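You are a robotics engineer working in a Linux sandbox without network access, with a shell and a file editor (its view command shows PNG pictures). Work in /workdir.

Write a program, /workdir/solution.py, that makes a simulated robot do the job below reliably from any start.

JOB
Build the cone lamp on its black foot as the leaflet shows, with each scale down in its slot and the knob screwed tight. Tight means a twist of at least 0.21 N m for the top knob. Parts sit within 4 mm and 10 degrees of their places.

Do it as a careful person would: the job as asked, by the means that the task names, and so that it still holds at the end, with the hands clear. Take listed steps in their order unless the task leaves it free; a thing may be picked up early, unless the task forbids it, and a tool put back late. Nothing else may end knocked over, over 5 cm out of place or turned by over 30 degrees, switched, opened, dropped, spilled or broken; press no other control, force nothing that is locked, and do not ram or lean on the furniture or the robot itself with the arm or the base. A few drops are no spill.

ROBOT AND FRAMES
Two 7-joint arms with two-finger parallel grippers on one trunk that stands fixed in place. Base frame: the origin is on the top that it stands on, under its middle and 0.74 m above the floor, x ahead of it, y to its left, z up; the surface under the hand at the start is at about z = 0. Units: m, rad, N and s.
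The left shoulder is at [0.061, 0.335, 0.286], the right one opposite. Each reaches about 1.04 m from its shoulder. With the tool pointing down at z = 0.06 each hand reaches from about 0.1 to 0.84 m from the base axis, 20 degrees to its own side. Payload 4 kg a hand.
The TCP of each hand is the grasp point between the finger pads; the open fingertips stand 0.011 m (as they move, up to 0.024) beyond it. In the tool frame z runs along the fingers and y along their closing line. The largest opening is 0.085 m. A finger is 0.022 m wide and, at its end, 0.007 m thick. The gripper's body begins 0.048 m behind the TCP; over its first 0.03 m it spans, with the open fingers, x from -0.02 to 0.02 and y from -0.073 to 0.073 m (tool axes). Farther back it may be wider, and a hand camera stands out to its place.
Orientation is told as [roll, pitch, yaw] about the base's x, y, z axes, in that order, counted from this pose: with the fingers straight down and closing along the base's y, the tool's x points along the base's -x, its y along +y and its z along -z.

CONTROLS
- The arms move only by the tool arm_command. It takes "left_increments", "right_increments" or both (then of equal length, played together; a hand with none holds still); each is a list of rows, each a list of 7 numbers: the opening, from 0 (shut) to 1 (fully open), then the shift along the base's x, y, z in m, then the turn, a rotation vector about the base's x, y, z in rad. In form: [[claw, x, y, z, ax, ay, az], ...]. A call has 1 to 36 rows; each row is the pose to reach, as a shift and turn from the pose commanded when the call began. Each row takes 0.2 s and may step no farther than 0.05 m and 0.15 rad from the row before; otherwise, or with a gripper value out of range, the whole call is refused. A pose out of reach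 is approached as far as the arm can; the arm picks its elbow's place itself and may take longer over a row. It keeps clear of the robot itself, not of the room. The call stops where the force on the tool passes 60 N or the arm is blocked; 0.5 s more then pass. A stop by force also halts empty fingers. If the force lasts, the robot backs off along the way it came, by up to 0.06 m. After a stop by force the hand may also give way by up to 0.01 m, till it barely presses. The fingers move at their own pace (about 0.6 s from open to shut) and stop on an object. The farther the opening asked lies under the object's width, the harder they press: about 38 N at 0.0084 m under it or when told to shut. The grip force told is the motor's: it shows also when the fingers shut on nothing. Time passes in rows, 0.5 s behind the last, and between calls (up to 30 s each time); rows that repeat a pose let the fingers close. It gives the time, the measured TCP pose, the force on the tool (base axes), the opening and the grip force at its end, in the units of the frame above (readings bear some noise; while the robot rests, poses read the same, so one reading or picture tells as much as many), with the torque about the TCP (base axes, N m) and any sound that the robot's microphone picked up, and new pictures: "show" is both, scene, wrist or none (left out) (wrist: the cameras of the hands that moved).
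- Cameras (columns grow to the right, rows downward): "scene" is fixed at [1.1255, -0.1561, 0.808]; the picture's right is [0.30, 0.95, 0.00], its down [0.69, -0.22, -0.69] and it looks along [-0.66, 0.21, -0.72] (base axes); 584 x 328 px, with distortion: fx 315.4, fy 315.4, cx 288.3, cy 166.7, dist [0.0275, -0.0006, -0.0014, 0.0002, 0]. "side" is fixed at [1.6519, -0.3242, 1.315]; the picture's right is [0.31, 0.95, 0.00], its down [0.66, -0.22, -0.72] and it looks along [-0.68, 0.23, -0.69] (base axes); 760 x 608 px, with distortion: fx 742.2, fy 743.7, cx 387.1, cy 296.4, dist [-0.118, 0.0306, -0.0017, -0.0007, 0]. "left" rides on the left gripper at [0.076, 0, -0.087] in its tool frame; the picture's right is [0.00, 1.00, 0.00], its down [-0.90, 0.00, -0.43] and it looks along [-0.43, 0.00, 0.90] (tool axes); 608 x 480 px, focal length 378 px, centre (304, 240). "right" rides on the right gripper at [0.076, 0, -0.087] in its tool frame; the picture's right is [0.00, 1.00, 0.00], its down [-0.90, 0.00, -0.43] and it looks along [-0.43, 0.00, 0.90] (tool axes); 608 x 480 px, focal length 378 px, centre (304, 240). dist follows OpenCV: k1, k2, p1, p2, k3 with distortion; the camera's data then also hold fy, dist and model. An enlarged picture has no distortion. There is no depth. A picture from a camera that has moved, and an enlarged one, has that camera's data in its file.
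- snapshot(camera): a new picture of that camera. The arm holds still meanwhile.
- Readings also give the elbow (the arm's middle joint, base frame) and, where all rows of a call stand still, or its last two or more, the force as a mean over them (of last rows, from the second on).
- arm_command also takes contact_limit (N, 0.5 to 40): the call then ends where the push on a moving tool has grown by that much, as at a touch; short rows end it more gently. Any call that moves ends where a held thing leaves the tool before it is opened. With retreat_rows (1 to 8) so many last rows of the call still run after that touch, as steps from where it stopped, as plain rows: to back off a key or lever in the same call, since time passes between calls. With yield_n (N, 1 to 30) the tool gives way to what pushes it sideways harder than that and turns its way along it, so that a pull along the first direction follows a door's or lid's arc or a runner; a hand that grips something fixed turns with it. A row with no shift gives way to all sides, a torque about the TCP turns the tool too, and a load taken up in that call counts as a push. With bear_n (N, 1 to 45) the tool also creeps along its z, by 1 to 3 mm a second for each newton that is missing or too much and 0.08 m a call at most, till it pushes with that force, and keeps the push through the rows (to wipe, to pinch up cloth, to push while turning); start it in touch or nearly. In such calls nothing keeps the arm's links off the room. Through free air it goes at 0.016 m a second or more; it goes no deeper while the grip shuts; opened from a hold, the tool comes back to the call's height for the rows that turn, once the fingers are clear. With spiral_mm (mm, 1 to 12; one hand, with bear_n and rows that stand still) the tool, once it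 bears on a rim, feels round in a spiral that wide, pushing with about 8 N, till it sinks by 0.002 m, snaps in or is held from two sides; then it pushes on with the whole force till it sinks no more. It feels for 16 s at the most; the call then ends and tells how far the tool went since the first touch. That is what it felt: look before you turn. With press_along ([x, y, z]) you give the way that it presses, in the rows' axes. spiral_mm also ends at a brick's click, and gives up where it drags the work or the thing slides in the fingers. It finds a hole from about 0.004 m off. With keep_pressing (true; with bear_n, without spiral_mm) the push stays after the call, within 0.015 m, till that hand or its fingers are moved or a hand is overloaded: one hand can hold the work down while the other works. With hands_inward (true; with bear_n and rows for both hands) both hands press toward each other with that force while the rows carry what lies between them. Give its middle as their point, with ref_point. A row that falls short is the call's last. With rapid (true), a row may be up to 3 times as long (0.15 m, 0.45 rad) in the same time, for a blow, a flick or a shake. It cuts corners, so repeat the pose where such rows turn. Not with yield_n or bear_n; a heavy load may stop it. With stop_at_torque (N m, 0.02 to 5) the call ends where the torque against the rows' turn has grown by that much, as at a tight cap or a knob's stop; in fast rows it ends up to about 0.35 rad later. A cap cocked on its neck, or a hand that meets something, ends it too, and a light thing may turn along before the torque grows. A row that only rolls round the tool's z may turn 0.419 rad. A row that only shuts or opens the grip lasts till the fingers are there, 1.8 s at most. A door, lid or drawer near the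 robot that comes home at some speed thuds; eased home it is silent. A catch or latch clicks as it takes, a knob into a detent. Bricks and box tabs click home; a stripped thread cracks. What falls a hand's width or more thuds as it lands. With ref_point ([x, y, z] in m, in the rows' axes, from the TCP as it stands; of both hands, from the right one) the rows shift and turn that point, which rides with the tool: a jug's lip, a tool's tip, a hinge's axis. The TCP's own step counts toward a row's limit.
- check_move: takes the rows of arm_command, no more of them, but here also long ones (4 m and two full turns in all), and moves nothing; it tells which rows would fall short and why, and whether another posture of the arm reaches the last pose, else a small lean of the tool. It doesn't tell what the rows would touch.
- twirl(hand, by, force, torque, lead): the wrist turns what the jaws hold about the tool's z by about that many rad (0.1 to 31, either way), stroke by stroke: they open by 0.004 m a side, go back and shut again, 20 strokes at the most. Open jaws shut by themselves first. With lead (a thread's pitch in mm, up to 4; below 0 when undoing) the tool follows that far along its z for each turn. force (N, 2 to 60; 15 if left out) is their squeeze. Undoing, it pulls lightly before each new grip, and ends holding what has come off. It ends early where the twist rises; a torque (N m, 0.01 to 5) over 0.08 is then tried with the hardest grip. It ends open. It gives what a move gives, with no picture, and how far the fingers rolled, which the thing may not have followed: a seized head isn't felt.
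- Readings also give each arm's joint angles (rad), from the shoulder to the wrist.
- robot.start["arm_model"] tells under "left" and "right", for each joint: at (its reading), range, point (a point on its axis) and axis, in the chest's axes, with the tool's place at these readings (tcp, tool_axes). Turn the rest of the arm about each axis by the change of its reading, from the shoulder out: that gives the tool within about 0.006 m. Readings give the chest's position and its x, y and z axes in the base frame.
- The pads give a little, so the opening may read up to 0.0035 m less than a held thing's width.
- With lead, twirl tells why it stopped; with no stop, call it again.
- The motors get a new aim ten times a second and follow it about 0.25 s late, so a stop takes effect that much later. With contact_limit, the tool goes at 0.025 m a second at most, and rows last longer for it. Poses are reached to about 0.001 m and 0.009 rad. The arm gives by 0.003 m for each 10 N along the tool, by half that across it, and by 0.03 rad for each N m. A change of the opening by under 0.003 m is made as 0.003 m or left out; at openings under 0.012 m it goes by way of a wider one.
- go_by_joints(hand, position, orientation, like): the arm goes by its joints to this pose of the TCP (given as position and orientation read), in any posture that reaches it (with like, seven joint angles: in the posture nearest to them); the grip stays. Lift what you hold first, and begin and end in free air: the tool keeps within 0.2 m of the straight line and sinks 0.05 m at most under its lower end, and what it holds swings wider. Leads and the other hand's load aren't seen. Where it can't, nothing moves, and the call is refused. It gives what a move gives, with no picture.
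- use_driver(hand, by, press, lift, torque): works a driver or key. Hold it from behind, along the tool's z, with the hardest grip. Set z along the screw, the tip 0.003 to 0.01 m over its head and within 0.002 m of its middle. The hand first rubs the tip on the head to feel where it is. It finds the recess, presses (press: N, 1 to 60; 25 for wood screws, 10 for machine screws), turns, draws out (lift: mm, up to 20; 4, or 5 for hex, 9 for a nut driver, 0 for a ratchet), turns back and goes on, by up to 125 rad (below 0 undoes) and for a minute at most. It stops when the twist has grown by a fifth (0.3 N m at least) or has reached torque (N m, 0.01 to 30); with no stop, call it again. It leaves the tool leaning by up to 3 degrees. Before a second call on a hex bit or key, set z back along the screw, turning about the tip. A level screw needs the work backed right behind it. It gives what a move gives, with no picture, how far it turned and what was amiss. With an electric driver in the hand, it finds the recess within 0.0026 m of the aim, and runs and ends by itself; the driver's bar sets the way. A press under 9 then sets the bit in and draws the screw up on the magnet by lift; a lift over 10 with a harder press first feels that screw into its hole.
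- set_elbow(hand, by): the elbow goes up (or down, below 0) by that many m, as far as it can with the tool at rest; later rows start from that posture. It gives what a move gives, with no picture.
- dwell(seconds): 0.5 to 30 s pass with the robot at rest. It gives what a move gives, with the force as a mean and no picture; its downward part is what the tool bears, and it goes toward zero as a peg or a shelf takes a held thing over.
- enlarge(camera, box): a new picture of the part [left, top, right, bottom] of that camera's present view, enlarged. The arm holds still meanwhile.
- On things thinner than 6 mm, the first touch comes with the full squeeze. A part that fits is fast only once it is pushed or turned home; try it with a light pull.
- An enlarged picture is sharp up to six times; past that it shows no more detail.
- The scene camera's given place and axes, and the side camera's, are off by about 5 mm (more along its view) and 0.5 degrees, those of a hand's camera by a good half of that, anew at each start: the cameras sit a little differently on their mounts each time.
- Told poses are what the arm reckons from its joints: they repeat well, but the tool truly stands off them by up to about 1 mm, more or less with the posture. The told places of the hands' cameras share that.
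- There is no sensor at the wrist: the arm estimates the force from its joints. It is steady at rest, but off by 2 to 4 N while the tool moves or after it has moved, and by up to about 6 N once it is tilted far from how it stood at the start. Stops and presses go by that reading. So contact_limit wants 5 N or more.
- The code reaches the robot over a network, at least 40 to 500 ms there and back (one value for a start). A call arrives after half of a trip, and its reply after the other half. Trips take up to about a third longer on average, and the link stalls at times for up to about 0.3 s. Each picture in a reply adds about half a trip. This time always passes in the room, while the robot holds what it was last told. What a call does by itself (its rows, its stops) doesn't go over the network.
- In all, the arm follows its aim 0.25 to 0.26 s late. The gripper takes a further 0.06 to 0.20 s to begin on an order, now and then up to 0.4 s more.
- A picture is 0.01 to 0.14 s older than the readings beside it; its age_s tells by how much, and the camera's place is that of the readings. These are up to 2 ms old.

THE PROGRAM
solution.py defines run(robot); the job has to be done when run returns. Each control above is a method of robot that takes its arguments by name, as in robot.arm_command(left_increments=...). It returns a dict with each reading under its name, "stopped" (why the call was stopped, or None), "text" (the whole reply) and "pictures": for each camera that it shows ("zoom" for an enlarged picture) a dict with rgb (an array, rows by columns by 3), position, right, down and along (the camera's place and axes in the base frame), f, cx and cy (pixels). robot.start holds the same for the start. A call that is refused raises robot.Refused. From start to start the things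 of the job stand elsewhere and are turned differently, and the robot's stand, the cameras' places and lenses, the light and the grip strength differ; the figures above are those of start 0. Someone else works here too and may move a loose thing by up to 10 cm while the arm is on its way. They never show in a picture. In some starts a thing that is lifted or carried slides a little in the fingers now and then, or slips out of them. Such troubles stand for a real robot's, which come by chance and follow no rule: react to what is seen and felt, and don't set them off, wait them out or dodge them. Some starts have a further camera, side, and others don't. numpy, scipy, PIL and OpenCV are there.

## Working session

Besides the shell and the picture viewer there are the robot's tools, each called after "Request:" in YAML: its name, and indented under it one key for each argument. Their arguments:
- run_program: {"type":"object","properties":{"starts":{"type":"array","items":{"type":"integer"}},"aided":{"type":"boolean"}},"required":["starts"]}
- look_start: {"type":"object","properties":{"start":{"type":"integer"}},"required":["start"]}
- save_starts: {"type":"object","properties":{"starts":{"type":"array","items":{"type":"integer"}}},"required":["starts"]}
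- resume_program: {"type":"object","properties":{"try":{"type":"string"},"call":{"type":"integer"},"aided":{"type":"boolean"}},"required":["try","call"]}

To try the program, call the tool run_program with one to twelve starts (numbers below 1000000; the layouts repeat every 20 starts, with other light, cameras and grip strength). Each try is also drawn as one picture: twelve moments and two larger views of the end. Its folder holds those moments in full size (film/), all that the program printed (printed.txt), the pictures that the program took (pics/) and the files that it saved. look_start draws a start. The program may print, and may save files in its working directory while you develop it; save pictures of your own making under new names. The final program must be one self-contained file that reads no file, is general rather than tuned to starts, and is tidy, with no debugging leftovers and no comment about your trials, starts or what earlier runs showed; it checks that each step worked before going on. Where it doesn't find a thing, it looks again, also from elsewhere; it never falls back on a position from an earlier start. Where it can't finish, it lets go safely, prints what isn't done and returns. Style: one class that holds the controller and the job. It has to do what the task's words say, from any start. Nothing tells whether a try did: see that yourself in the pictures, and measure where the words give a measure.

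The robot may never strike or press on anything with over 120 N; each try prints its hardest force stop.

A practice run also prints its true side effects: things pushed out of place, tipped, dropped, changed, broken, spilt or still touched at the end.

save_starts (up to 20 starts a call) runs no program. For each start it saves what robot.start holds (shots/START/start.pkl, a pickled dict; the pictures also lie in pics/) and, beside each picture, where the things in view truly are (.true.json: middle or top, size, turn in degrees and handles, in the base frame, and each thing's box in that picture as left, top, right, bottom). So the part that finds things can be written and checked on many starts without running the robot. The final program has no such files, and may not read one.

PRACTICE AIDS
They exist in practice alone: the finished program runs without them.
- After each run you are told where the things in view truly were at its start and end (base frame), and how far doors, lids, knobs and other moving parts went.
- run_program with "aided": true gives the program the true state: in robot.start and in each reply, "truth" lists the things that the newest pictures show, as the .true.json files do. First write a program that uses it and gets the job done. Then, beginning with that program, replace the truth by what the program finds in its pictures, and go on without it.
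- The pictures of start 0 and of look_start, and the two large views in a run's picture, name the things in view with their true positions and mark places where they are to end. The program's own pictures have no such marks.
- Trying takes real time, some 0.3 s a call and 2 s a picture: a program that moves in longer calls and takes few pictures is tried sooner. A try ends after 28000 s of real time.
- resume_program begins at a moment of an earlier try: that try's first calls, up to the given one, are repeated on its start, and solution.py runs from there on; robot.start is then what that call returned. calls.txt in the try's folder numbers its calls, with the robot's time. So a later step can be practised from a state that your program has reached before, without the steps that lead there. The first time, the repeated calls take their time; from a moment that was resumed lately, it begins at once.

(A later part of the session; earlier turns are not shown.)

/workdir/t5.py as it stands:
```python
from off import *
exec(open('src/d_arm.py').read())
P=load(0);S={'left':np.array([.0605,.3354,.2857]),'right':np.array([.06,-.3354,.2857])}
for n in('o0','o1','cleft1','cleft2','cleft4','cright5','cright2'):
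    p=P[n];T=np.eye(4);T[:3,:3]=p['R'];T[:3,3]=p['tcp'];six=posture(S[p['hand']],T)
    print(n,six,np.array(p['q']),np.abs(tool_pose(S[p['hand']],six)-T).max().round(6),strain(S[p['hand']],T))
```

```bash
cd /workdir; wc -l src/*.py; sed -n '/^def refine/,$p' src/c_vision.py; sed -n '/^def ring/,/^FOOT = /p' src/b_models.py
```

```text
  166 src/a_geom.py
  124 src/b_models.py
  208 src/c_vision.py
   58 src/d_arm.py
  556 total
def refine(shape, T, views, give, slack, others=()):
    """Fits a pose to the edges in the views.

    give tells how far each of the pose's own six coordinates may plausibly change. The result
    holds the pose, the share of the expected edges that are there, and the fit's information.
    """
    steps = pose(*(1e-5 * np.vstack([np.zeros(6), np.eye(6)])).T)
    prior, change, start = np.diag(np.asarray(give, float) ** -2), np.zeros(6), T
    for k, part in enumerate((1, 0.7, 0.45, 0.25, 0, 0)):
        if k % 2 == 0:
            shown = [(view, edges) for view in views for edges in [visible(view, shape, T, others)] if len(edges) > 7]
        if not shown:
            return Record(T=start, share=0.0, count=0, information=prior)
        reaches = [max(2, part * slack * resolution(view, T)) for view, _ in shown]
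        found = [probe(view, edges, T, reach) for (view, edges), reach in zip(shown, reaches)]
        width = np.concatenate([np.full(len(f[2]), reach / 4) for f, reach in zip(found, reaches)])
        strength = np.concatenate([f[2] for f in found])
        for _ in range(4):
            trial = start @ pose(*change) @ steps
            errors = np.hstack([misfit(view, edges, trial, f) for (view, edges), f in zip(shown, found)])
            slope = (errors[1:] - errors[0]) / 1e-5
            weight = strength ** 2 / (strength ** 2 + 0.5) / (width ** 2 + errors[0] ** 2) / 4
            information = (slope * weight) @ slope.T
            change -= np.linalg.solve(information + prior, (slope * weight) @ errors[0] + prior @ change)
        T = start @ pose(*change)
    hits = np.exp(-0.5 * errors[0] ** 2) * np.clip(strength / 0.5 - 0.4, 0, 1)
    share = hits.mean() * (not hasattr(shape, "redness") or coloured(shape, T, views, others))
    return Record(T=T, share=share, count=len(hits), information=information)


def spots(view, width, height, hue, count):
    """The places, at a height, of the most marked spots of a hue and about that width."""
    sigma = width * view.f / max(view.T[2, 3] - height, 0.05) / 2.8
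    shrink = max(1.0, sigma / 4)
    shade = np.log(view.root) @ np.float32(hue)
    shade = cv2.resize(shade, None, fx=1 / shrink, fy=1 / shrink, interpolation=cv2.INTER_AREA)
    inner, outer = (cv2.GaussianBlur(shade, (0, 0), k * sigma / shrink) for k in (0.8, 1.3))
    mark = inner - outer
    rows, columns = np.nonzero((mark == cv2.dilate(mark, np.ones((7, 7)))) & (mark > 0.005))
    pixels = (np.c_[columns, rows][np.argsort(-mark[rows, columns])] + 0.5) * shrink - 0.5
    places = onto(view, pixels, height)
    return places[~covered(view, places, view.fingers)][:count]


def best_poses(shape, T, guesses, view, slack, count, others=(), edges=None):
    """The few guesses, unlike each other, that the picture supports best."""
    edges = visible(view, shape, T, others) if edges is None else edges
    if len(edges) < 8 or not len(guesses):
        return [T]
    for samples, keep in ((31, 1500), (150, 100)):
        if len(guesses) > keep or keep == 100:
            scores = support(view, evenly(edges, samples), guesses, slack * resolution(view, T))
            guesses = guesses[np.argsort(-scores)[:keep]]
    chosen = []
    while len(guesses) and len(chosen) < count:
        chosen.append(guesses[0])
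        gaps = cKDTree(carry(guesses[0], edges[:, :3])).query(carry(guesses, evenly(edges, 20)[:, :3]))[0]
        guesses = guesses[gaps.mean(1) > slack + MM]
    return chosen


def merit(fit):
    return fit.share * fit.count / (fit.count + 25)


def locate(shape, T, views, guesses, give, slack, others=()):
    """The best fit among guesses round a pose."""
    starts = best_poses(shape, T, guesses, views[-1], slack, 3, others)
    return max((refine(shape, start, views, give, 2 * slack, others) for start in starts), key=merit)


def detect(shape, views, level, give, others=()):
    """Searches whole pictures for a shape that rests at a level, and gives the best fit."""
    fits = []
    for rest, mark, width, hue in shape.rests:
        mark = carry(rest, np.array([mark]) * MM)[0]
        lying, upright = pose(*-mark) @ rest, abs(rest[2, 2]) > 0.99
        step = min(7.5 * DEG, 3.5 * MM / norm(carry(lying, shape.edges[:, :3])[:, :2], axis=1).mean())
        turns = np.arange(0, 2 * np.pi / (shape.fold or 2), step) if shape.fold or not upright else np.zeros(1)
        stray = (1.5 + width / 7) * MM
        shifts = spread(x=(stray, 2.5 * MM) if upright else (0.03, 5 * MM), y=(stray, 2.5 * MM))
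        above = Record(T=pose(z=0.45, rx=np.pi), f=300, centre=300, rgb=np.zeros((600, 600)), fingers=NO_FACES)
        edges = visible(above, shape, lying)
        for view in views:
            places = spots(view, width * MM, level + mark[2], hue, 40 if upright else 12)
            guesses = pose(*places.T)[:, None, None] @ pose(rz=turns)[:, None] @ shifts @ lying
            middle = pose(*onto(view, view.centre[None], level + mark[2])[0])
            for T in best_poses(shape, middle, guesses.reshape(-1, 4, 4), view, 2.5 * MM, 3, edges=edges):
                fits.append(refine(shape, T, [view], give, 5 * MM, others))
    fits = [refine(shape, fit.T, views, give, 4 * MM, others) for fit in sorted(fits, key=merit)[-5:]]
    return max(fits, key=merit)

def ring(name, radius, slot_radius, slot_angles, hub, grips):
    slots = pose(rz=np.array(slot_angles) * DEG) @ pose(x=slot_radius * MM, z=10 * MM)
    mouths = [outline(carry(slot, oblong((-3.2, 3.2), (-5.2, 5.2), 0) * MM) / MM, 1) for slot in slots]
    body = [plain(lathe([(0, 0), (radius, 0), (radius, 10), (0, 10)])), outline(polygon(6.2, hub, 6), 1),
            outline(polygon(radius, 10, 120), 0)]
    if hub > 10:
        body += [plain(lathe([(15, 10), (15, hub), (0, hub)])), outline(polygon(15, hub, 48), -1)]
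    return join(*body, *mouths, name=name, slots=slots, height=hub * MM, fold=len(slots), **grips,
                redness=(0.08, 0.42), rests=[(pose(), (0, 0, hub), 12, DARK)])


def scale(name, camber, stations):
    head = skin([oblong((1, 1), (0, 0), 0), oblong((-6, 9), (-6, 6), 0), oblong((-6, 9), (-6, 6), 13.3),
                 oblong((-5.3, 8.3), (-5.3, 5.3), 14), oblong((1, 1), (0, 0), 14)])
    tab = skin([oblong((0, 0), (0, 0), -9.5), oblong((-1.8, 1.8), (-3.8, 3.8), -9.5),
                oblong((-3, 3), (-5, 5), -8.3), oblong((-3, 3), (-5, 5), 0)])
    return join(head, plain(tab), leaf(stations, camber), name=name, fold=1, **head_grips())


def rack(kind, rows):
    slots = np.array([pose(rz=row * np.pi) @ pose(0.016, y) for row in range(rows) for y in (-0.1, 0, 0.1)])
    board = join(plain(block((-25, 25), (-135, 135), (-10, 0))), plain(block((-6, 6), (-125, 125), (-92, -10))),
                 outline(oblong((-25, 25), (-135, 135), 0), 0), name="rack")
    return join(board, *(moved(slot, kind) for slot in slots), board=board, slots=slots, fold=rows,
                rests=[(pose(), (17.5, 0, 14), 13, DARK)])


FOOT = join(lathe([(55.9, 9), (55.9, 24.5), (53, 27.5), (45, 29), (0, 29)]),
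```

```bash
cd /workdir && ls && cat src/a_geom.py
```

```text
cal1.pkl
cal1.py
core.py
devlib.py
e1.py
e2.py
fitleaf.py
grid.py
kin.py
leafL.pkl
leafM.pkl
leafS.pkl
m1.py
m2.py
m3.py
m4.py
mk.sh
mont.py
mounts.pkl
off.py
pics
pv.py
rect.py
runs
shots
solution.py
src
start0
summ.py
t1.py
t2.py
t3.py
t4.py
t5.py
v
"""Builds the cone lamp: sleeve, three rings with their scales, and the knob.

Poses are 4 x 4 matrices in the base frame. Things are found by fitting the edges of their
models to the hand cameras' pictures, on the table as well as in the fingers.
"""
import itertools
from types import SimpleNamespace as Record

import cv2
import numpy as np
from numpy.linalg import inv, norm
from scipy.optimize import least_squares
from scipy.spatial import cKDTree
from scipy.spatial.transform import Rotation

MM, DEG = 1e-3, np.pi / 180
HANDS = ("left", "right")
NO_FACES = np.zeros((0, 3, 3))


# ---------------------------------------------------------------- poses

def length(v):
    return np.sqrt(np.einsum("...i,...i", v, v))


def unit(v):
    return v / np.maximum(length(v), 1e-12)[..., None]


def wrap(angle):
    return (angle + np.pi) % (2 * np.pi) - np.pi


def pose(x=0.0, y=0.0, z=0.0, rx=0.0, ry=0.0, rz=0.0):
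    """A shift and a rotation vector as a matrix; arrays give a stack of matrices."""
    six = np.stack(np.broadcast_arrays(x, y, z, rx, ry, rz), -1).astype(float)
    flat = six.reshape(-1, 6)
    poses = np.tile(np.eye(4), (len(flat), 1, 1))
    poses[:, :3, :3] = Rotation.from_rotvec(flat[:, 3:]).as_matrix()
    poses[:, :3, 3] = flat[:, :3]
    return poses.reshape(six.shape[:-1] + (4, 4))


def twist(T):
    """The shift and the rotation vector of a pose."""
    return np.concatenate([T[..., :3, 3], Rotation.from_matrix(T[..., :3, :3]).as_rotvec()], -1)


def carry(T, points):
    return np.asarray(points) @ np.swapaxes(T[..., :3, :3], -1, -2) + T[..., None, :3, 3]


def heading(T):
    return np.arctan2(T[..., 1, 0], T[..., 0, 0])


def lean(T):
    return np.arccos(np.clip(T[..., 2, 2], -1, 1))


def spread(**ranges):
    """All poses on a grid; each coordinate is given as (reach either way, step)."""
    axes = [np.arange(-round(reach / step), round(reach / step) + 1) * step for reach, step in ranges.values()]
    return pose(**{name: grid.ravel() for name, grid in zip(ranges, np.meshgrid(*axes))})


def tool(yaw=0.0, tilt=0.0):
    """Fingers down, the camera behind them as seen along yaw; a tilt points them along yaw."""
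    return pose(rz=yaw) @ pose(ry=np.pi - tilt)


# ---------------------------------------------------------------- shapes

def skin(grid, tone=0):
    """Edge samples, triangles and surface points of a sheet given as a grid of vertices in mm.

    An edge sample holds its point, its tangent, the normals of the faces beside it (zero where
    the edge is sharp, and so seen from all sides) and the tone: 1 if darker on its left, -1 if
    lighter, 0 if that depends on the light.
    """
    grid = np.asarray(grid, float) * MM
    a, b, c, d = grid[:-1, :-1], grid[:-1, 1:], grid[1:, 1:], grid[1:, :-1]
    normals = unit(np.cross(c - a, d - b))
    edges = []
    for G, N in ((grid, normals), (grid.swapaxes(0, 1), normals.swapaxes(0, 1))):
        closed = len(G) > 2 and np.allclose(G[0], G[-1])
        N = np.pad(N, ((1, 1), (0, 0), (0, 0)), "wrap" if closed else "constant")
        for i, j in np.ndindex(len(G) - closed, G.shape[1] - 1):
            step, sides = G[i, j + 1] - G[i, j], np.r_[N[i, j], N[i + 1, j]]
            bend = sides[:3] @ sides[3:]
            count = int(norm(step) / (3 * MM) + 0.9) * (bend < 0.9999)
            edges += [np.r_[G[i, j] + step * (k + 0.5) / count, unit(step), sides * (bend > 0.6), tone]
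                      for k in range(count)]
    faces = np.concatenate([np.stack(corners, 2).reshape(-1, 3, 3) for corners in ((a, b, c), (a, c, d))])
    faces = faces[norm(np.cross(faces[:, 1] - faces[:, 0], faces[:, 2] - faces[:, 0]), axis=1) > 1e-10]
    down, across = (np.linspace(0, G.shape[0] - 1, int(norm(np.diff(G, axis=0), axis=2).max() / (2.5 * MM) + 1)
                                * (G.shape[0] - 1) + 1) for G in (grid, grid.swapaxes(0, 1)))
    cloud = cv2.remap(grid.astype(np.float32), *np.meshgrid(across.astype(np.float32), down.astype(np.float32)),
                      cv2.INTER_LINEAR, borderMode=cv2.BORDER_REPLICATE).reshape(-1, 3)
    return Record(edges=np.array(edges).reshape(-1, 13), faces=faces, cloud=cloud)


def outline(corners, tone):
    """A flat mark such as the mouth of a hole, counter-clockwise as seen from outside."""
    corners = np.asarray(corners, float) * MM
    edges = []
    for a, b in zip(corners[:-1], corners[1:]):
        count = int(norm(b - a) / (2 * MM) + 0.9)
        edges += [np.r_[a + (b - a) * (k + 1) / (count + 1), unit(b - a), np.zeros(6), tone] for k in range(count)]
    return Record(edges=np.array(edges), faces=NO_FACES, cloud=np.zeros((0, 3)))


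def polygon(radius, z, sides=32):
    """Corners round the z axis; the radius is that of the flats, one of which faces x."""
    angles = (np.arange(sides + 1) + 0.5) * 2 * np.pi / sides
    corner = radius / np.cos(np.pi / sides) if sides < 12 else radius * (1 + 3.3 / sides ** 2)
    return np.c_[corner * np.cos(angles), corner * np.sin(angles), np.full(sides + 1, z)]


def lathe(profile, sides=32):
    return skin([polygon(radius, z, sides) for radius, z in profile])


def oblong(x, y, z):
    return np.array([[x[i], y[j], z] for i, j in ((0, 0), (1, 0), (1, 1), (0, 1), (0, 0))], float)


def block(x, y, z):
    mid_x, mid_y = [np.mean(x)] * 2, [np.mean(y)] * 2
    return skin([oblong(mid_x, mid_y, z[0]), oblong(x, y, z[0]), oblong(x, y, z[1]), oblong(mid_x, mid_y, z[1])])


def plain(shape):
    """A shape that is in the way but whose edges are not looked for."""
    return Record(edges=shape.edges[:0], faces=shape.faces, cloud=shape.cloud)


def moved(T, shape):
    turned = (shape.edges[:, 3:12].reshape(-1, 3) @ T[:3, :3].T).reshape(-1, 9)
    return Record(edges=np.c_[carry(T, shape.edges[:, :3]), turned, shape.edges[:, 12]],
                  faces=carry(T, shape.faces), cloud=carry(T, shape.cloud))


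def evenly(rows, count):
    return rows[np.linspace(0, len(rows) - 1, min(len(rows), count)).astype(int)]


def thinned(points, cell):
    return points[np.unique(np.round(points / cell), axis=0, return_index=True)[1]]


def join(*pieces, **facts):
    edges, faces, cloud = (np.concatenate([getattr(piece, name) for piece in pieces])
                           for name in ("edges", "faces", "cloud"))
    return Record(edges=edges, faces=faces, cloud=thinned(cloud.astype(float), 2.5 * MM), **facts)


def leaf(stations, camber):
    """A cupped leaf from its middle line; each station is (outward, up, half width)."""
    x, z, half = np.array(stations, float).T
    along = unit(np.gradient(np.c_[x, z], axis=0))
    y = half[:, None] * np.linspace(-1, 1, 7)
    drop = camber * y ** 2
    return skin(np.stack([x[:, None] + along[:, 1:] * drop, y, z[:, None] - along[:, :1] * drop], -1))
```

```bash
cd /workdir && cat src/b_models.py
```

```text
# ---------------------------------------------------------------- the hand

CAMERA = pose(0.076, 0, -0.087) @ pose(ry=-25.46 * DEG) @ pose(rz=90 * DEG)


def fingertip(opening):
    """How far the fingertips stand beyond the TCP at an opening."""
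    return np.interp(opening, [0, 0.03, 0.056, 0.07, 0.085], [0.0245, 0.0238, 0.0205, 0.017, 0.011])


def finger_faces(opening):
    half, tip = opening / MM / 2, fingertip(opening) / MM
    boxes = [((-11, 11), (half, half + 7), (tip - 38, tip)), ((-13, 13), (half + 2, half + 14), (tip - 45, tip - 12)),
             ((-19, 19), (half + 4, half + 28), (-60, tip - 38))]
    return np.concatenate([block(x, side * np.array(y), z).faces for x, y, z in boxes for side in (1, -1)])


def hand_balls(opening):
    """The hand as balls in the tool frame: centre, radius and the room that each should keep."""
    half, tip = opening / MM / 2, fingertip(opening) / MM
    body = 28 + 0.8 * half
    groups = [((-7.4, 0, 7.4), [half + 3.5], [tip - 3.6], 3.6, 1.5),
              ((-7.4, 0, 7.4), [half + 3.5], tip - np.array([10, 17, 25, 33]), 3.7, 3),
              ((-6, 6), [half + 8], tip - np.array([19, 30, 40]), 7, 4),
              ((-7, 7), [half + 16], (-29, -44), 13, 6),
              ((-10, 10), (body / 5, body * 3 / 5, body), (-58, -72), 11, 7),
              ((75, 95), [12], (-90, -108), 15, 10),
              ((-42,), [14], (-95, -118), 17, 10),
              ((-18, 18), [18], [-98], 21, 10),
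              ((0,), [0], (-130, -170, -210, -250), 46, 15),
              ((0,), [0], [-310], 62, 20)]
    return MM * np.unique([(x, side * y, z, radius, room) for xs, ys, zs, radius, room in groups
                           for x, y, z, side in itertools.product(xs, ys, zs, (1, -1))], axis=0)


# ---------------------------------------------------------------- the kit, in mm
# A rest is a way in which a part lies on a level surface: its pose there, and the point, the
# width and the hue of a spot on it that stands out from above. Redness is log(red / green).

DARK, WHITE, BROWN = (-0.33, -0.33, -0.33), (0, 0, 1), (1.5, -1.7, -0.3)


def round_grips(width, floor, tilts, ends=(pose(),)):
    """Ways to hold a round part by a wall whose free height begins at floor: (tool pose, cost)."""
    grips = []
    for (tilt, cost), yaw, end in itertools.product(tilts.items(), np.arange(24) * 15 * DEG, ends):
        corner = np.clip(tilt / 45, -1, 1) * 7 * MM
        low = 4 * MM + (7 * MM - abs(corner)) * abs(np.sin(tilt * DEG))
        grips.append((end @ pose(z=floor * MM + low) @ tool(yaw, tilt * DEG)
                      @ pose(-corner, 0, 4 * MM - fingertip(width * MM)), cost))
    return dict(grips=grips, width=width * MM)


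def head_grips():
    """Ways to hold a scale by its head, with the camera on the leaf's side or opposite."""
    return dict(width=12 * MM, grips=[
        (pose(-(4 + max(slant, 0) / 5) * MM, 0, (1.6 + abs(slant) / 8) * MM, ry=slant * DEG) @ tool(yaw)
         @ pose(z=-fingertip(12 * MM)), abs(slant) / 8 + cost)
        for slant in range(-20, 21, 5) for yaw, cost in ((np.pi, 0), (0, 1.5))])


def ring(name, radius, slot_radius, slot_angles, hub, grips):
    slots = pose(rz=np.array(slot_angles) * DEG) @ pose(x=slot_radius * MM, z=10 * MM)
    mouths = [outline(carry(slot, oblong((-3.2, 3.2), (-5.2, 5.2), 0) * MM) / MM, 1) for slot in slots]
    body = [plain(lathe([(0, 0), (radius, 0), (radius, 10), (0, 10)])), outline(polygon(6.2, hub, 6), 1),
            outline(polygon(radius, 10, 120), 0)]
    if hub > 10:
        body += [plain(lathe([(15, 10), (15, hub), (0, hub)])), outline(polygon(15, hub, 48), -1)]
    return join(*body, *mouths, name=name, slots=slots, height=hub * MM, fold=len(slots), **grips,
                redness=(0.08, 0.42), rests=[(pose(), (0, 0, hub), 12, DARK)])


def scale(name, camber, stations):
    head = skin([oblong((1, 1), (0, 0), 0), oblong((-6, 9), (-6, 6), 0), oblong((-6, 9), (-6, 6), 13.3),
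                 oblong((-5.3, 8.3), (-5.3, 5.3), 14), oblong((1, 1), (0, 0), 14)])
    tab = skin([oblong((0, 0), (0, 0), -9.5), oblong((-1.8, 1.8), (-3.8, 3.8), -9.5),
                oblong((-3, 3), (-5, 5), -8.3), oblong((-3, 3), (-5, 5), 0)])
    return join(head, plain(tab), leaf(stations, camber), name=name, fold=1, **head_grips())


def rack(kind, rows):
    slots = np.array([pose(rz=row * np.pi) @ pose(0.016, y) for row in range(rows) for y in (-0.1, 0, 0.1)])
    board = join(plain(block((-25, 25), (-135, 135), (-10, 0))), plain(block((-6, 6), (-125, 125), (-92, -10))),
                 outline(oblong((-25, 25), (-135, 135), 0), 0), name="rack")
    return join(board, *(moved(slot, kind) for slot in slots), board=board, slots=slots, fold=rows,
                rests=[(pose(), (17.5, 0, 14), 13, DARK)])


FOOT = join(lathe([(55.9, 9), (55.9, 24.5), (53, 27.5), (45, 29), (0, 29)]),
            lathe([(6, 29), (6, 195), (4.55, 198), (0, 198)], 6),
            lathe([(2.85, 198), (2.85, 215), (2.05, 216), (0, 216)], 12), name="foot")
FOOT_RIM = join(outline(polygon(55.9, 24.5, 64), 1), fold=0, rests=[(pose(z=-9 * MM), (0, 0, 24.5), 112, DARK)])
POST_TIP = join(outline(polygon(6, 195, 6), -1), outline(polygon(4.55, 198, 6), -1), outline(polygon(2.05, 216, 16), -1))
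SLEEVE = join(lathe([(0, 0), (17, 0), (17, 85), (0, 85)], 48), outline(polygon(7.5, 85), 1),
              outline(polygon(7.5, 0)[::-1], 1), name="sleeve", height=85 * MM, fold=0, redness=(-0.2, 0.24),
              **round_grips(34, 60, {-60: 0, -52: 0.3, -70: 0.3, 50: 1, 60: 1, -25: 1, 0: 1},
                            (pose(), pose(z=85 * MM, rx=np.pi))),
              rests=[(pose(), (0, 0, 85), 15, DARK), (pose(z=17 * MM, ry=90 * DEG), (0, 0, 42), 40, WHITE)])
KNOB = join(lathe([(0, 0), (9, 0), (9, 20), (15.5, 20), (15.5, 28), (13.5, 30), (0, 30)]),
            outline(polygon(3, 0, 16)[::-1], 1), name="knob", height=30 * MM, fold=0, redness=(0.3, 1.2),
            **round_grips(31, 18, {0: 0, -20: 1, 20: 1, -40: 1.5, 40: 1.5}),
            rests=[(pose(), (0, 0, 28), 31, BROWN), (pose(z=30 * MM, rx=np.pi), (0, 0, 20), 31, BROWN)])
RINGS = [ring("large ring", 54, 46, range(0, 360, 60), 40, round_grips(30, 15, {-35: 0, -45: 0.5, 35: 1, 0: 0.5})),
         ring("medium ring", 44.5, 36, range(30, 360, 60), 35, round_grips(30, 14, {0: 0.2, -25: 0, -40: 0.5, 25: 1})),
         ring("small ring", 28, 20, range(0, 360, 120), 10,
              round_grips(56, 1.8, {0: 0, -20: 0.7, 20: 1, -35: 1, -50: 1.5, -62: 2, 40: 2}))]
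SCALES = [
    scale("large scale", 0.0071, [
        (5.5, 10.4, 5.8), (11.1, 10.2, 9.1), (16.0, 7.8, 16.2), (20.0, 3.1, 23.0), (24.4, -3.7, 28.9),
        (28.2, -11.5, 31.6), (31.2, -20.1, 33.6), (33.4, -29.0, 33.6), (35.4, -38.5, 33.1),
        (37.2, -48.0, 29.3), (38.8, -57.5, 24.4), (40.3, -67.6, 13.4), (41.5, -77.7, 1.4)]),
    scale("medium scale", 0.0084, [
        (5.5, 10.4, 5.7), (10.5, 10.2, 8.3), (15.1, 8.1, 11.7), (19.6, 4.9, 17.2), (25.1, 0.1, 24.6),
        (30.3, -5.8, 28.4), (34.9, -12.6, 31.1), (38.6, -20.0, 32.1), (42.1, -28.0, 32.1),
        (45.1, -36.3, 29.0), (47.5, -44.6, 24.1), (49.5, -53.6, 14.2), (51.0, -62.7, 1.1)]),
    scale("small scale", 0.0081, [
        (5.5, 10.4, 5.6), (9.6, 10.5, 7.8), (13.6, 9.4, 10.2), (17.6, 7.5, 15.1), (22.8, 4.4, 23.8),
        (27.9, 0.6, 28.4), (32.8, -4.0, 31.7), (37.3, -9.0, 32.7), (41.6, -14.7, 32.8),
        (45.5, -20.6, 30.1), (49.1, -26.8, 26.2), (52.3, -33.6, 17.2), (55.0, -40.6, 2.4)])]
RACKS = [rack(kind, rows) for kind, rows in zip(SCALES, (2, 2, 1))]
MAT_TOP, RACK_TOP, FOOT_TOP, POST_TOP = 9 * MM, 101 * MM, 29 * MM, 216 * MM
```

```bash
cd /workdir && cat src/c_vision.py src/d_arm.py
```

```text
# ---------------------------------------------------------------- pictures

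def project(view, points):
    seen = (points - view.T[:3, 3]) @ view.T[:3, :3]
    return seen[..., :2] / np.maximum(seen[..., 2:], 1e-3) * view.f + view.centre


def onto(view, pixels, height):
    """Where the rays of pixels meet a level plane."""
    rays = np.c_[(pixels - view.centre) / view.f, np.ones(len(pixels))] @ view.T[:3, :3].T
    return view.T[:3, 3] + rays * (height - view.T[2, 3]) / rays[:, 2:]


def inside(view, pixels):
    return ((pixels > 3) & (pixels < np.array(view.rgb.shape[1::-1]) - 4)).all(-1)


def covered(view, points, faces):
    """Which points lie behind one of the triangles."""
    eye = view.T[:3, 3]
    if not len(points):
        return np.zeros(0, bool)
    pixels, corners = project(view, points), project(view, faces)
    corners = faces[((corners.max(1) > pixels.min(0)) & (corners.min(1) < pixels.max(0))).all(1)] - eye
    planes = np.cross(corners[:, [1, 2, 0]], corners[:, [2, 0, 1]])
    volume = (planes[:, 0] * corners[:, 0]).sum(1)
    planes = (planes / np.where(np.abs(volume) < 1e-14, np.inf, volume)[:, None, None]).astype(np.float32)
    rays = (points - eye - 1.5 * MM * unit(points - eye)).astype(np.float32)
    a, b, c = (rays @ planes[:, k].T for k in range(3))
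    return ((a > 0) & (b > 0) & (c > 0) & (a + b + c > 1)).any(1)


def visible(view, shape, T, others=()):
    """The edge samples of a shape that show in a view."""
    edges = shape.edges
    sight = carry(inv(T), view.T[None, :3, 3]) - edges[:, :3]
    edges = edges[(edges[:, 6:9] * sight).sum(1) * (edges[:, 9:12] * sight).sum(1) <= 0]
    edges = evenly(edges[inside(view, project(view, carry(T, edges[:, :3])))], 400)
    faces = np.concatenate([carry(T, shape.faces), view.fingers, *others])
    return edges[~covered(view, carry(T, edges[:, :3]), faces)]


def traced(view, edges, T):
    """The pixels of edge samples and their normals in the picture."""
    local = (inv(view.T) @ T).astype(np.float32)
    seen = carry(local, edges[:, :3].astype(np.float32))
    tangent = edges[:, 3:6].astype(np.float32) @ np.swapaxes(local[..., :3, :3], -1, -2)
    flat = seen[..., :2] / np.maximum(seen[..., 2:], 1e-3)
    along = unit(tangent[..., :2] - flat * tangent[..., 2:])
    return flat * np.float32(view.f) + view.centre.astype(np.float32), along[..., ::-1] * np.float32([-1, 1])


def contrast(change, tone):
    return length(change) * (tone * (change[..., 0] + change[..., 1]) >= 0)


def resolution(view, T):
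    """Pixels to the metre at a pose."""
    return view.f / max((T[:3, 3] - view.T[:3, 3]) @ view.T[:3, 2], 0.02)


def support(view, edges, poses, slack):
    """For many poses, how well the picture has edges within some pixels of the samples."""
    shrink = 2 ** max(0, round(np.log2(max(slack, 1e-3)) * 2) / 2)
    if shrink not in view.slopes:
        small = cv2.resize(view.root, None, fx=1 / shrink, fy=1 / shrink, interpolation=cv2.INTER_AREA)
        small = cv2.GaussianBlur(small, (0, 0), 0.6)
        view.slopes[shrink] = [cv2.Sobel(small, cv2.CV_32F, k, 1 - k) / 4 for k in (1, 0)]
    scores = []
    for chunk in np.array_split(poses, len(poses) // 2000 + 1):
        pixels, normal = traced(view, edges, chunk)
        spots = ((pixels + 0.5) / shrink - 0.5).astype(np.float32)
        gx, gy = (cv2.remap(slope, spots, None, cv2.INTER_LINEAR) for slope in view.slopes[shrink])
        nx, ny = normal[..., :1].astype(np.float32), normal[..., 1:].astype(np.float32)
        gain = contrast(gx * nx + gy * ny, edges[:, 12]) - length(gx * ny - gy * nx)
        scores.append((gain / (np.abs(gain) + 1.0)).mean(1))
    return np.concatenate(scores)


def probe(view, edges, T, reach):
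    """Looks across each edge sample for the picture's edge: its pixel, normal and strength."""
    pixels, normal = traced(view, edges, T)
    steps = np.arange(-int(reach) - 4, int(reach) + 5)
    lines = pixels[:, None] + steps[:, None] * normal[:, None]
    aside = normal[:, None, ::-1] * [1, -1]
    before, at, after = (cv2.remap(view.root, (lines + k * aside).astype(np.float32), None, cv2.INTER_LINEAR,
                                   borderMode=cv2.BORDER_REPLICATE) for k in (-1.5, 0, 1.5))
    profile = (before + at + after) / 3
    strength = contrast(profile[:, 2:] - profile[:, :-2], edges[:, 12:])
    askew = length(after - before)[:, 2:-2]
    peaks = (strength[:, 1:-1] >= strength[:, 2:]) & (strength[:, 1:-1] >= strength[:, :-2])
    clean = np.maximum(strength[:, 1:-1] - 0.8 * askew, 0) * peaks
    likely = np.sqrt(clean) * np.exp(-0.5 * (steps[2:-2] / (0.6 * reach + 0.5)) ** 2)
    best, rows = likely.argmax(1), np.arange(len(edges))
    a, b, c = (strength[rows, best + k] for k in range(3))
    offset = steps[best + 2] + np.clip(0.5 * (a - c) / np.minimum(a - 2 * b + c, -1e-6), -0.5, 0.5)
    return pixels + offset[:, None] * normal, normal, clean[rows, best]


def misfit(view, edges, T, found):
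    return ((project(view, carry(T, edges[:, :3])) - found[0]) * found[1]).sum(-1)


def coloured(shape, T, views, others):
    """Whether the side of a shape that shows is about as red as it should be."""
    redness = []
    for view in views:
        points = carry(T, evenly(shape.cloud, 150))
        points = points[inside(view, project(view, points))]
        points = points[~covered(view, points, np.concatenate([carry(T, shape.faces), view.fingers, *others]))]
        columns, rows = np.round(project(view, points)).astype(int).T
        redness += list(2 * np.log(view.root[rows, columns, 0] / view.root[rows, columns, 1]))
    return bool(redness) and shape.redness[0] < np.percentile(redness, 65) < shape.redness[1]


def refine(shape, T, views, give, slack, others=()):
    """Fits a pose to the edges in the views.

    give tells how far each of the pose's own six coordinates may plausibly change. The result
    holds the pose, the share of the expected edges that are there, and the fit's information.
    """
    steps = pose(*(1e-5 * np.vstack([np.zeros(6), np.eye(6)])).T)
    prior, change, start = np.diag(np.asarray(give, float) ** -2), np.zeros(6), T
    for k, part in enumerate((1, 0.7, 0.45, 0.25, 0, 0)):
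        if k % 2 == 0:
            shown = [(view, edges) for view in views for edges in [visible(view, shape, T, others)] if len(edges) > 7]
        if not shown:
            return Record(T=start, share=0.0, count=0, information=prior)
        reaches = [max(2, part * slack * resolution(view, T)) for view, _ in shown]
        found = [probe(view, edges, T, reach) for (view, edges), reach in zip(shown, reaches)]
        width = np.concatenate([np.full(len(f[2]), reach / 4) for f, reach in zip(found, reaches)])
        strength = np.concatenate([f[2] for f in found])
        for _ in range(4):
            trial = start @ pose(*change) @ steps
            errors = np.hstack([misfit(view, edges, trial, f) for (view, edges), f in zip(shown, found)])
            slope = (errors[1:] - errors[0]) / 1e-5
            weight = strength ** 2 / (strength ** 2 + 0.5) / (width ** 2 + errors[0] ** 2) / 4
            information = (slope * weight) @ slope.T
            change -= np.linalg.solve(information + prior, (slope * weight) @ errors[0] + prior @ change)
        T = start @ pose(*change)
    hits = np.exp(-0.5 * errors[0] ** 2) * np.clip(strength / 0.5 - 0.4, 0, 1)
    share = hits.mean() * (not hasattr(shape, "redness") or coloured(shape, T, views, others))
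    return Record(T=T, share=share, count=len(hits), information=information)


def spots(view, width, height, hue, count):
    """The places, at a height, of the most marked spots of a hue and about that width."""
    sigma = width * view.f / max(view.T[2, 3] - height, 0.05) / 2.8
    shrink = max(1.0, sigma / 4)
    shade = np.log(view.root) @ np.float32(hue)
    shade = cv2.resize(shade, None, fx=1 / shrink, fy=1 / shrink, interpolation=cv2.INTER_AREA)
    inner, outer = (cv2.GaussianBlur(shade, (0, 0), k * sigma / shrink) for k in (0.8, 1.3))
    mark = inner - outer
    rows, columns = np.nonzero((mark == cv2.dilate(mark, np.ones((7, 7)))) & (mark > 0.005))
    pixels = (np.c_[columns, rows][np.argsort(-mark[rows, columns])] + 0.5) * shrink - 0.5
    places = onto(view, pixels, height)
    return places[~covered(view, places, view.fingers)][:count]


def best_poses(shape, T, guesses, view, slack, count, others=(), edges=None):
    """The few guesses, unlike each other, that the picture supports best."""
    edges = visible(view, shape, T, others) if edges is None else edges
    if len(edges) < 8 or not len(guesses):
        return [T]
    for samples, keep in ((31, 1500), (150, 100)):
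        if len(guesses) > keep or keep == 100:
            scores = support(view, evenly(edges, samples), guesses, slack * resolution(view, T))
            guesses = guesses[np.argsort(-scores)[:keep]]
    chosen = []
    while len(guesses) and len(chosen) < count:
        chosen.append(guesses[0])
        gaps = cKDTree(carry(guesses[0], edges[:, :3])).query(carry(guesses, evenly(edges, 20)[:, :3]))[0]
        guesses = guesses[gaps.mean(1) > slack + MM]
    return chosen


def merit(fit):
    return fit.share * fit.count / (fit.count + 25)


def locate(shape, T, views, guesses, give, slack, others=()):
    """The best fit among guesses round a pose."""
    starts = best_poses(shape, T, guesses, views[-1], slack, 3, others)
    return max((refine(shape, start, views, give, 2 * slack, others) for start in starts), key=merit)


def detect(shape, views, level, give, others=()):
    """Searches whole pictures for a shape that rests at a level, and gives the best fit."""
    fits = []
    for rest, mark, width, hue in shape.rests:
        mark = carry(rest, np.array([mark]) * MM)[0]
        lying, upright = pose(*-mark) @ rest, abs(rest[2, 2]) > 0.99
        step = min(7.5 * DEG, 3.5 * MM / norm(carry(lying, shape.edges[:, :3])[:, :2], axis=1).mean())
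        turns = np.arange(0, 2 * np.pi / (shape.fold or 2), step) if shape.fold or not upright else np.zeros(1)
        stray = (1.5 + width / 7) * MM
        shifts = spread(x=(stray, 2.5 * MM) if upright else (0.03, 5 * MM), y=(stray, 2.5 * MM))
        above = Record(T=pose(z=0.45, rx=np.pi), f=300, centre=300, rgb=np.zeros((600, 600)), fingers=NO_FACES)
        edges = visible(above, shape, lying)
        for view in views:
            places = spots(view, width * MM, level + mark[2], hue, 40 if upright else 12)
            guesses = pose(*places.T)[:, None, None] @ pose(rz=turns)[:, None] @ shifts @ lying
            middle = pose(*onto(view, view.centre[None], level + mark[2])[0])
            for T in best_poses(shape, middle, guesses.reshape(-1, 4, 4), view, 2.5 * MM, 3, edges=edges):
                fits.append(refine(shape, T, [view], give, 5 * MM, others))
    fits = [refine(shape, fit.T, views, give, 4 * MM, others) for fit in sorted(fits, key=merit)[-5:]]
    return max(fits, key=merit)


# ---------------------------------------------------------------- the arm, with its elbow up

UPPER_ARM, FOREARM, WRIST = 0.421, 0.3143, 0.3095


def forearm_axes(wrist):
    """The forearm's frame for a wrist given from the shoulder as (azimuth, distance, height)."""
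    azimuth, out, up = np.moveaxis(wrist, -1, 0)
    span = np.hypot(out, up)
    bend = np.arccos(np.clip((span ** 2 + FOREARM ** 2 - UPPER_ARM ** 2) / (2 * span * FOREARM), -1, 1))
    return pose(rz=azimuth) @ pose(ry=np.pi / 2 - np.arctan2(up, out) + bend) @ pose(rz=np.pi)


def posture(shoulder, T):
    """For tool poses: the wrist's azimuth, distance and height, and its three joints' angles."""
    x, y, z = np.moveaxis(T[..., :3, 3] - WRIST * T[..., :3, 2] - shoulder, -1, 0)
    wrist = np.stack([np.arctan2(y, x), np.hypot(x, y), z], -1)
    R = np.swapaxes(forearm_axes(wrist), -1, -2)[..., :3, :3] @ T[..., :3, :3]
    joints = [np.arctan2(-R[..., 1, 2], -R[..., 0, 2]), lean(R), np.arctan2(-R[..., 2, 1], R[..., 2, 0])]
    return np.concatenate([wrist, np.stack(joints, -1)], -1)


def tool_pose(shoulder, six):
    azimuth, out, up, swing, bend, roll = np.moveaxis(six, -1, 0)
    return (pose(*shoulder) @ pose(out * np.cos(azimuth), out * np.sin(azimuth), up) @ forearm_axes(six[..., :3])
            @ pose(rz=swing) @ pose(ry=-bend) @ pose(rz=roll) @ pose(z=WRIST))


def strain(shoulder, T):
    """A cost that grows as poses near the arm's limits, and is infinite beyond them."""
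    azimuth, out, up, swing, bend, roll = np.moveaxis(posture(shoulder, T), -1, 0)
    span, across = np.hypot(out, up), -np.sign(shoulder[1]) * azimuth
    spare = np.array([(0.722 - span) / 0.03, (span - 0.255) / 0.03, (out - 0.13) / 0.05, (1.97 - bend) / 0.3,
                      (bend - 0.2) / 0.3, (2.0 - np.abs(swing)) / 1.0, (2.62 - np.abs(roll)) / 0.4,
                      (1.25 - across) / 0.4, (across + 0.8) / 0.3])
    return np.where((spare < 0).any(0), np.inf, (np.maximum(1 - spare, 0) ** 2).sum(0))


def line(A, B, step=0.04, turn=0.12):
    """Poses along the straight way from A to B, without A."""
    shift, spin = B[:3, 3] - A[:3, 3], twist(inv(A) @ B)[3:]
    count = int(max(norm(shift) / step, norm(spin) / turn)) + 1
    parts = np.arange(1, count + 1)[:, None] / count
    return pose(*(parts * shift).T) @ A @ pose(0, 0, 0, *(parts * spin).T)


def sweep(shoulder, A, B):
    """Poses from A to B along which the wrist's joints turn evenly and the TCP doesn't sag."""
    parts = np.linspace(0, 1, 200)[:, None]
    six = (1 - parts) * posture(shoulder, A) + parts * posture(shoulder, B)
    for _ in range(3):
        six[:, 2] += np.maximum((1 - parts[:, 0]) * A[2, 3] + parts[:, 0] * B[2, 3] - tool_pose(shoulder, six)[:, 2, 3], 0)
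    poses = tool_pose(shoulder, six)
    steps = twist(inv(poses[:-1]) @ poses[1:])
    rows = np.cumsum(np.maximum(length(steps[:, :3]) / 0.04, length(steps[:, 3:]) / 0.12))
    return poses[np.searchsorted(rows, np.linspace(0, rows[-1], int(rows[-1]) + 2)[1:] - 1e-9) + 1]
```

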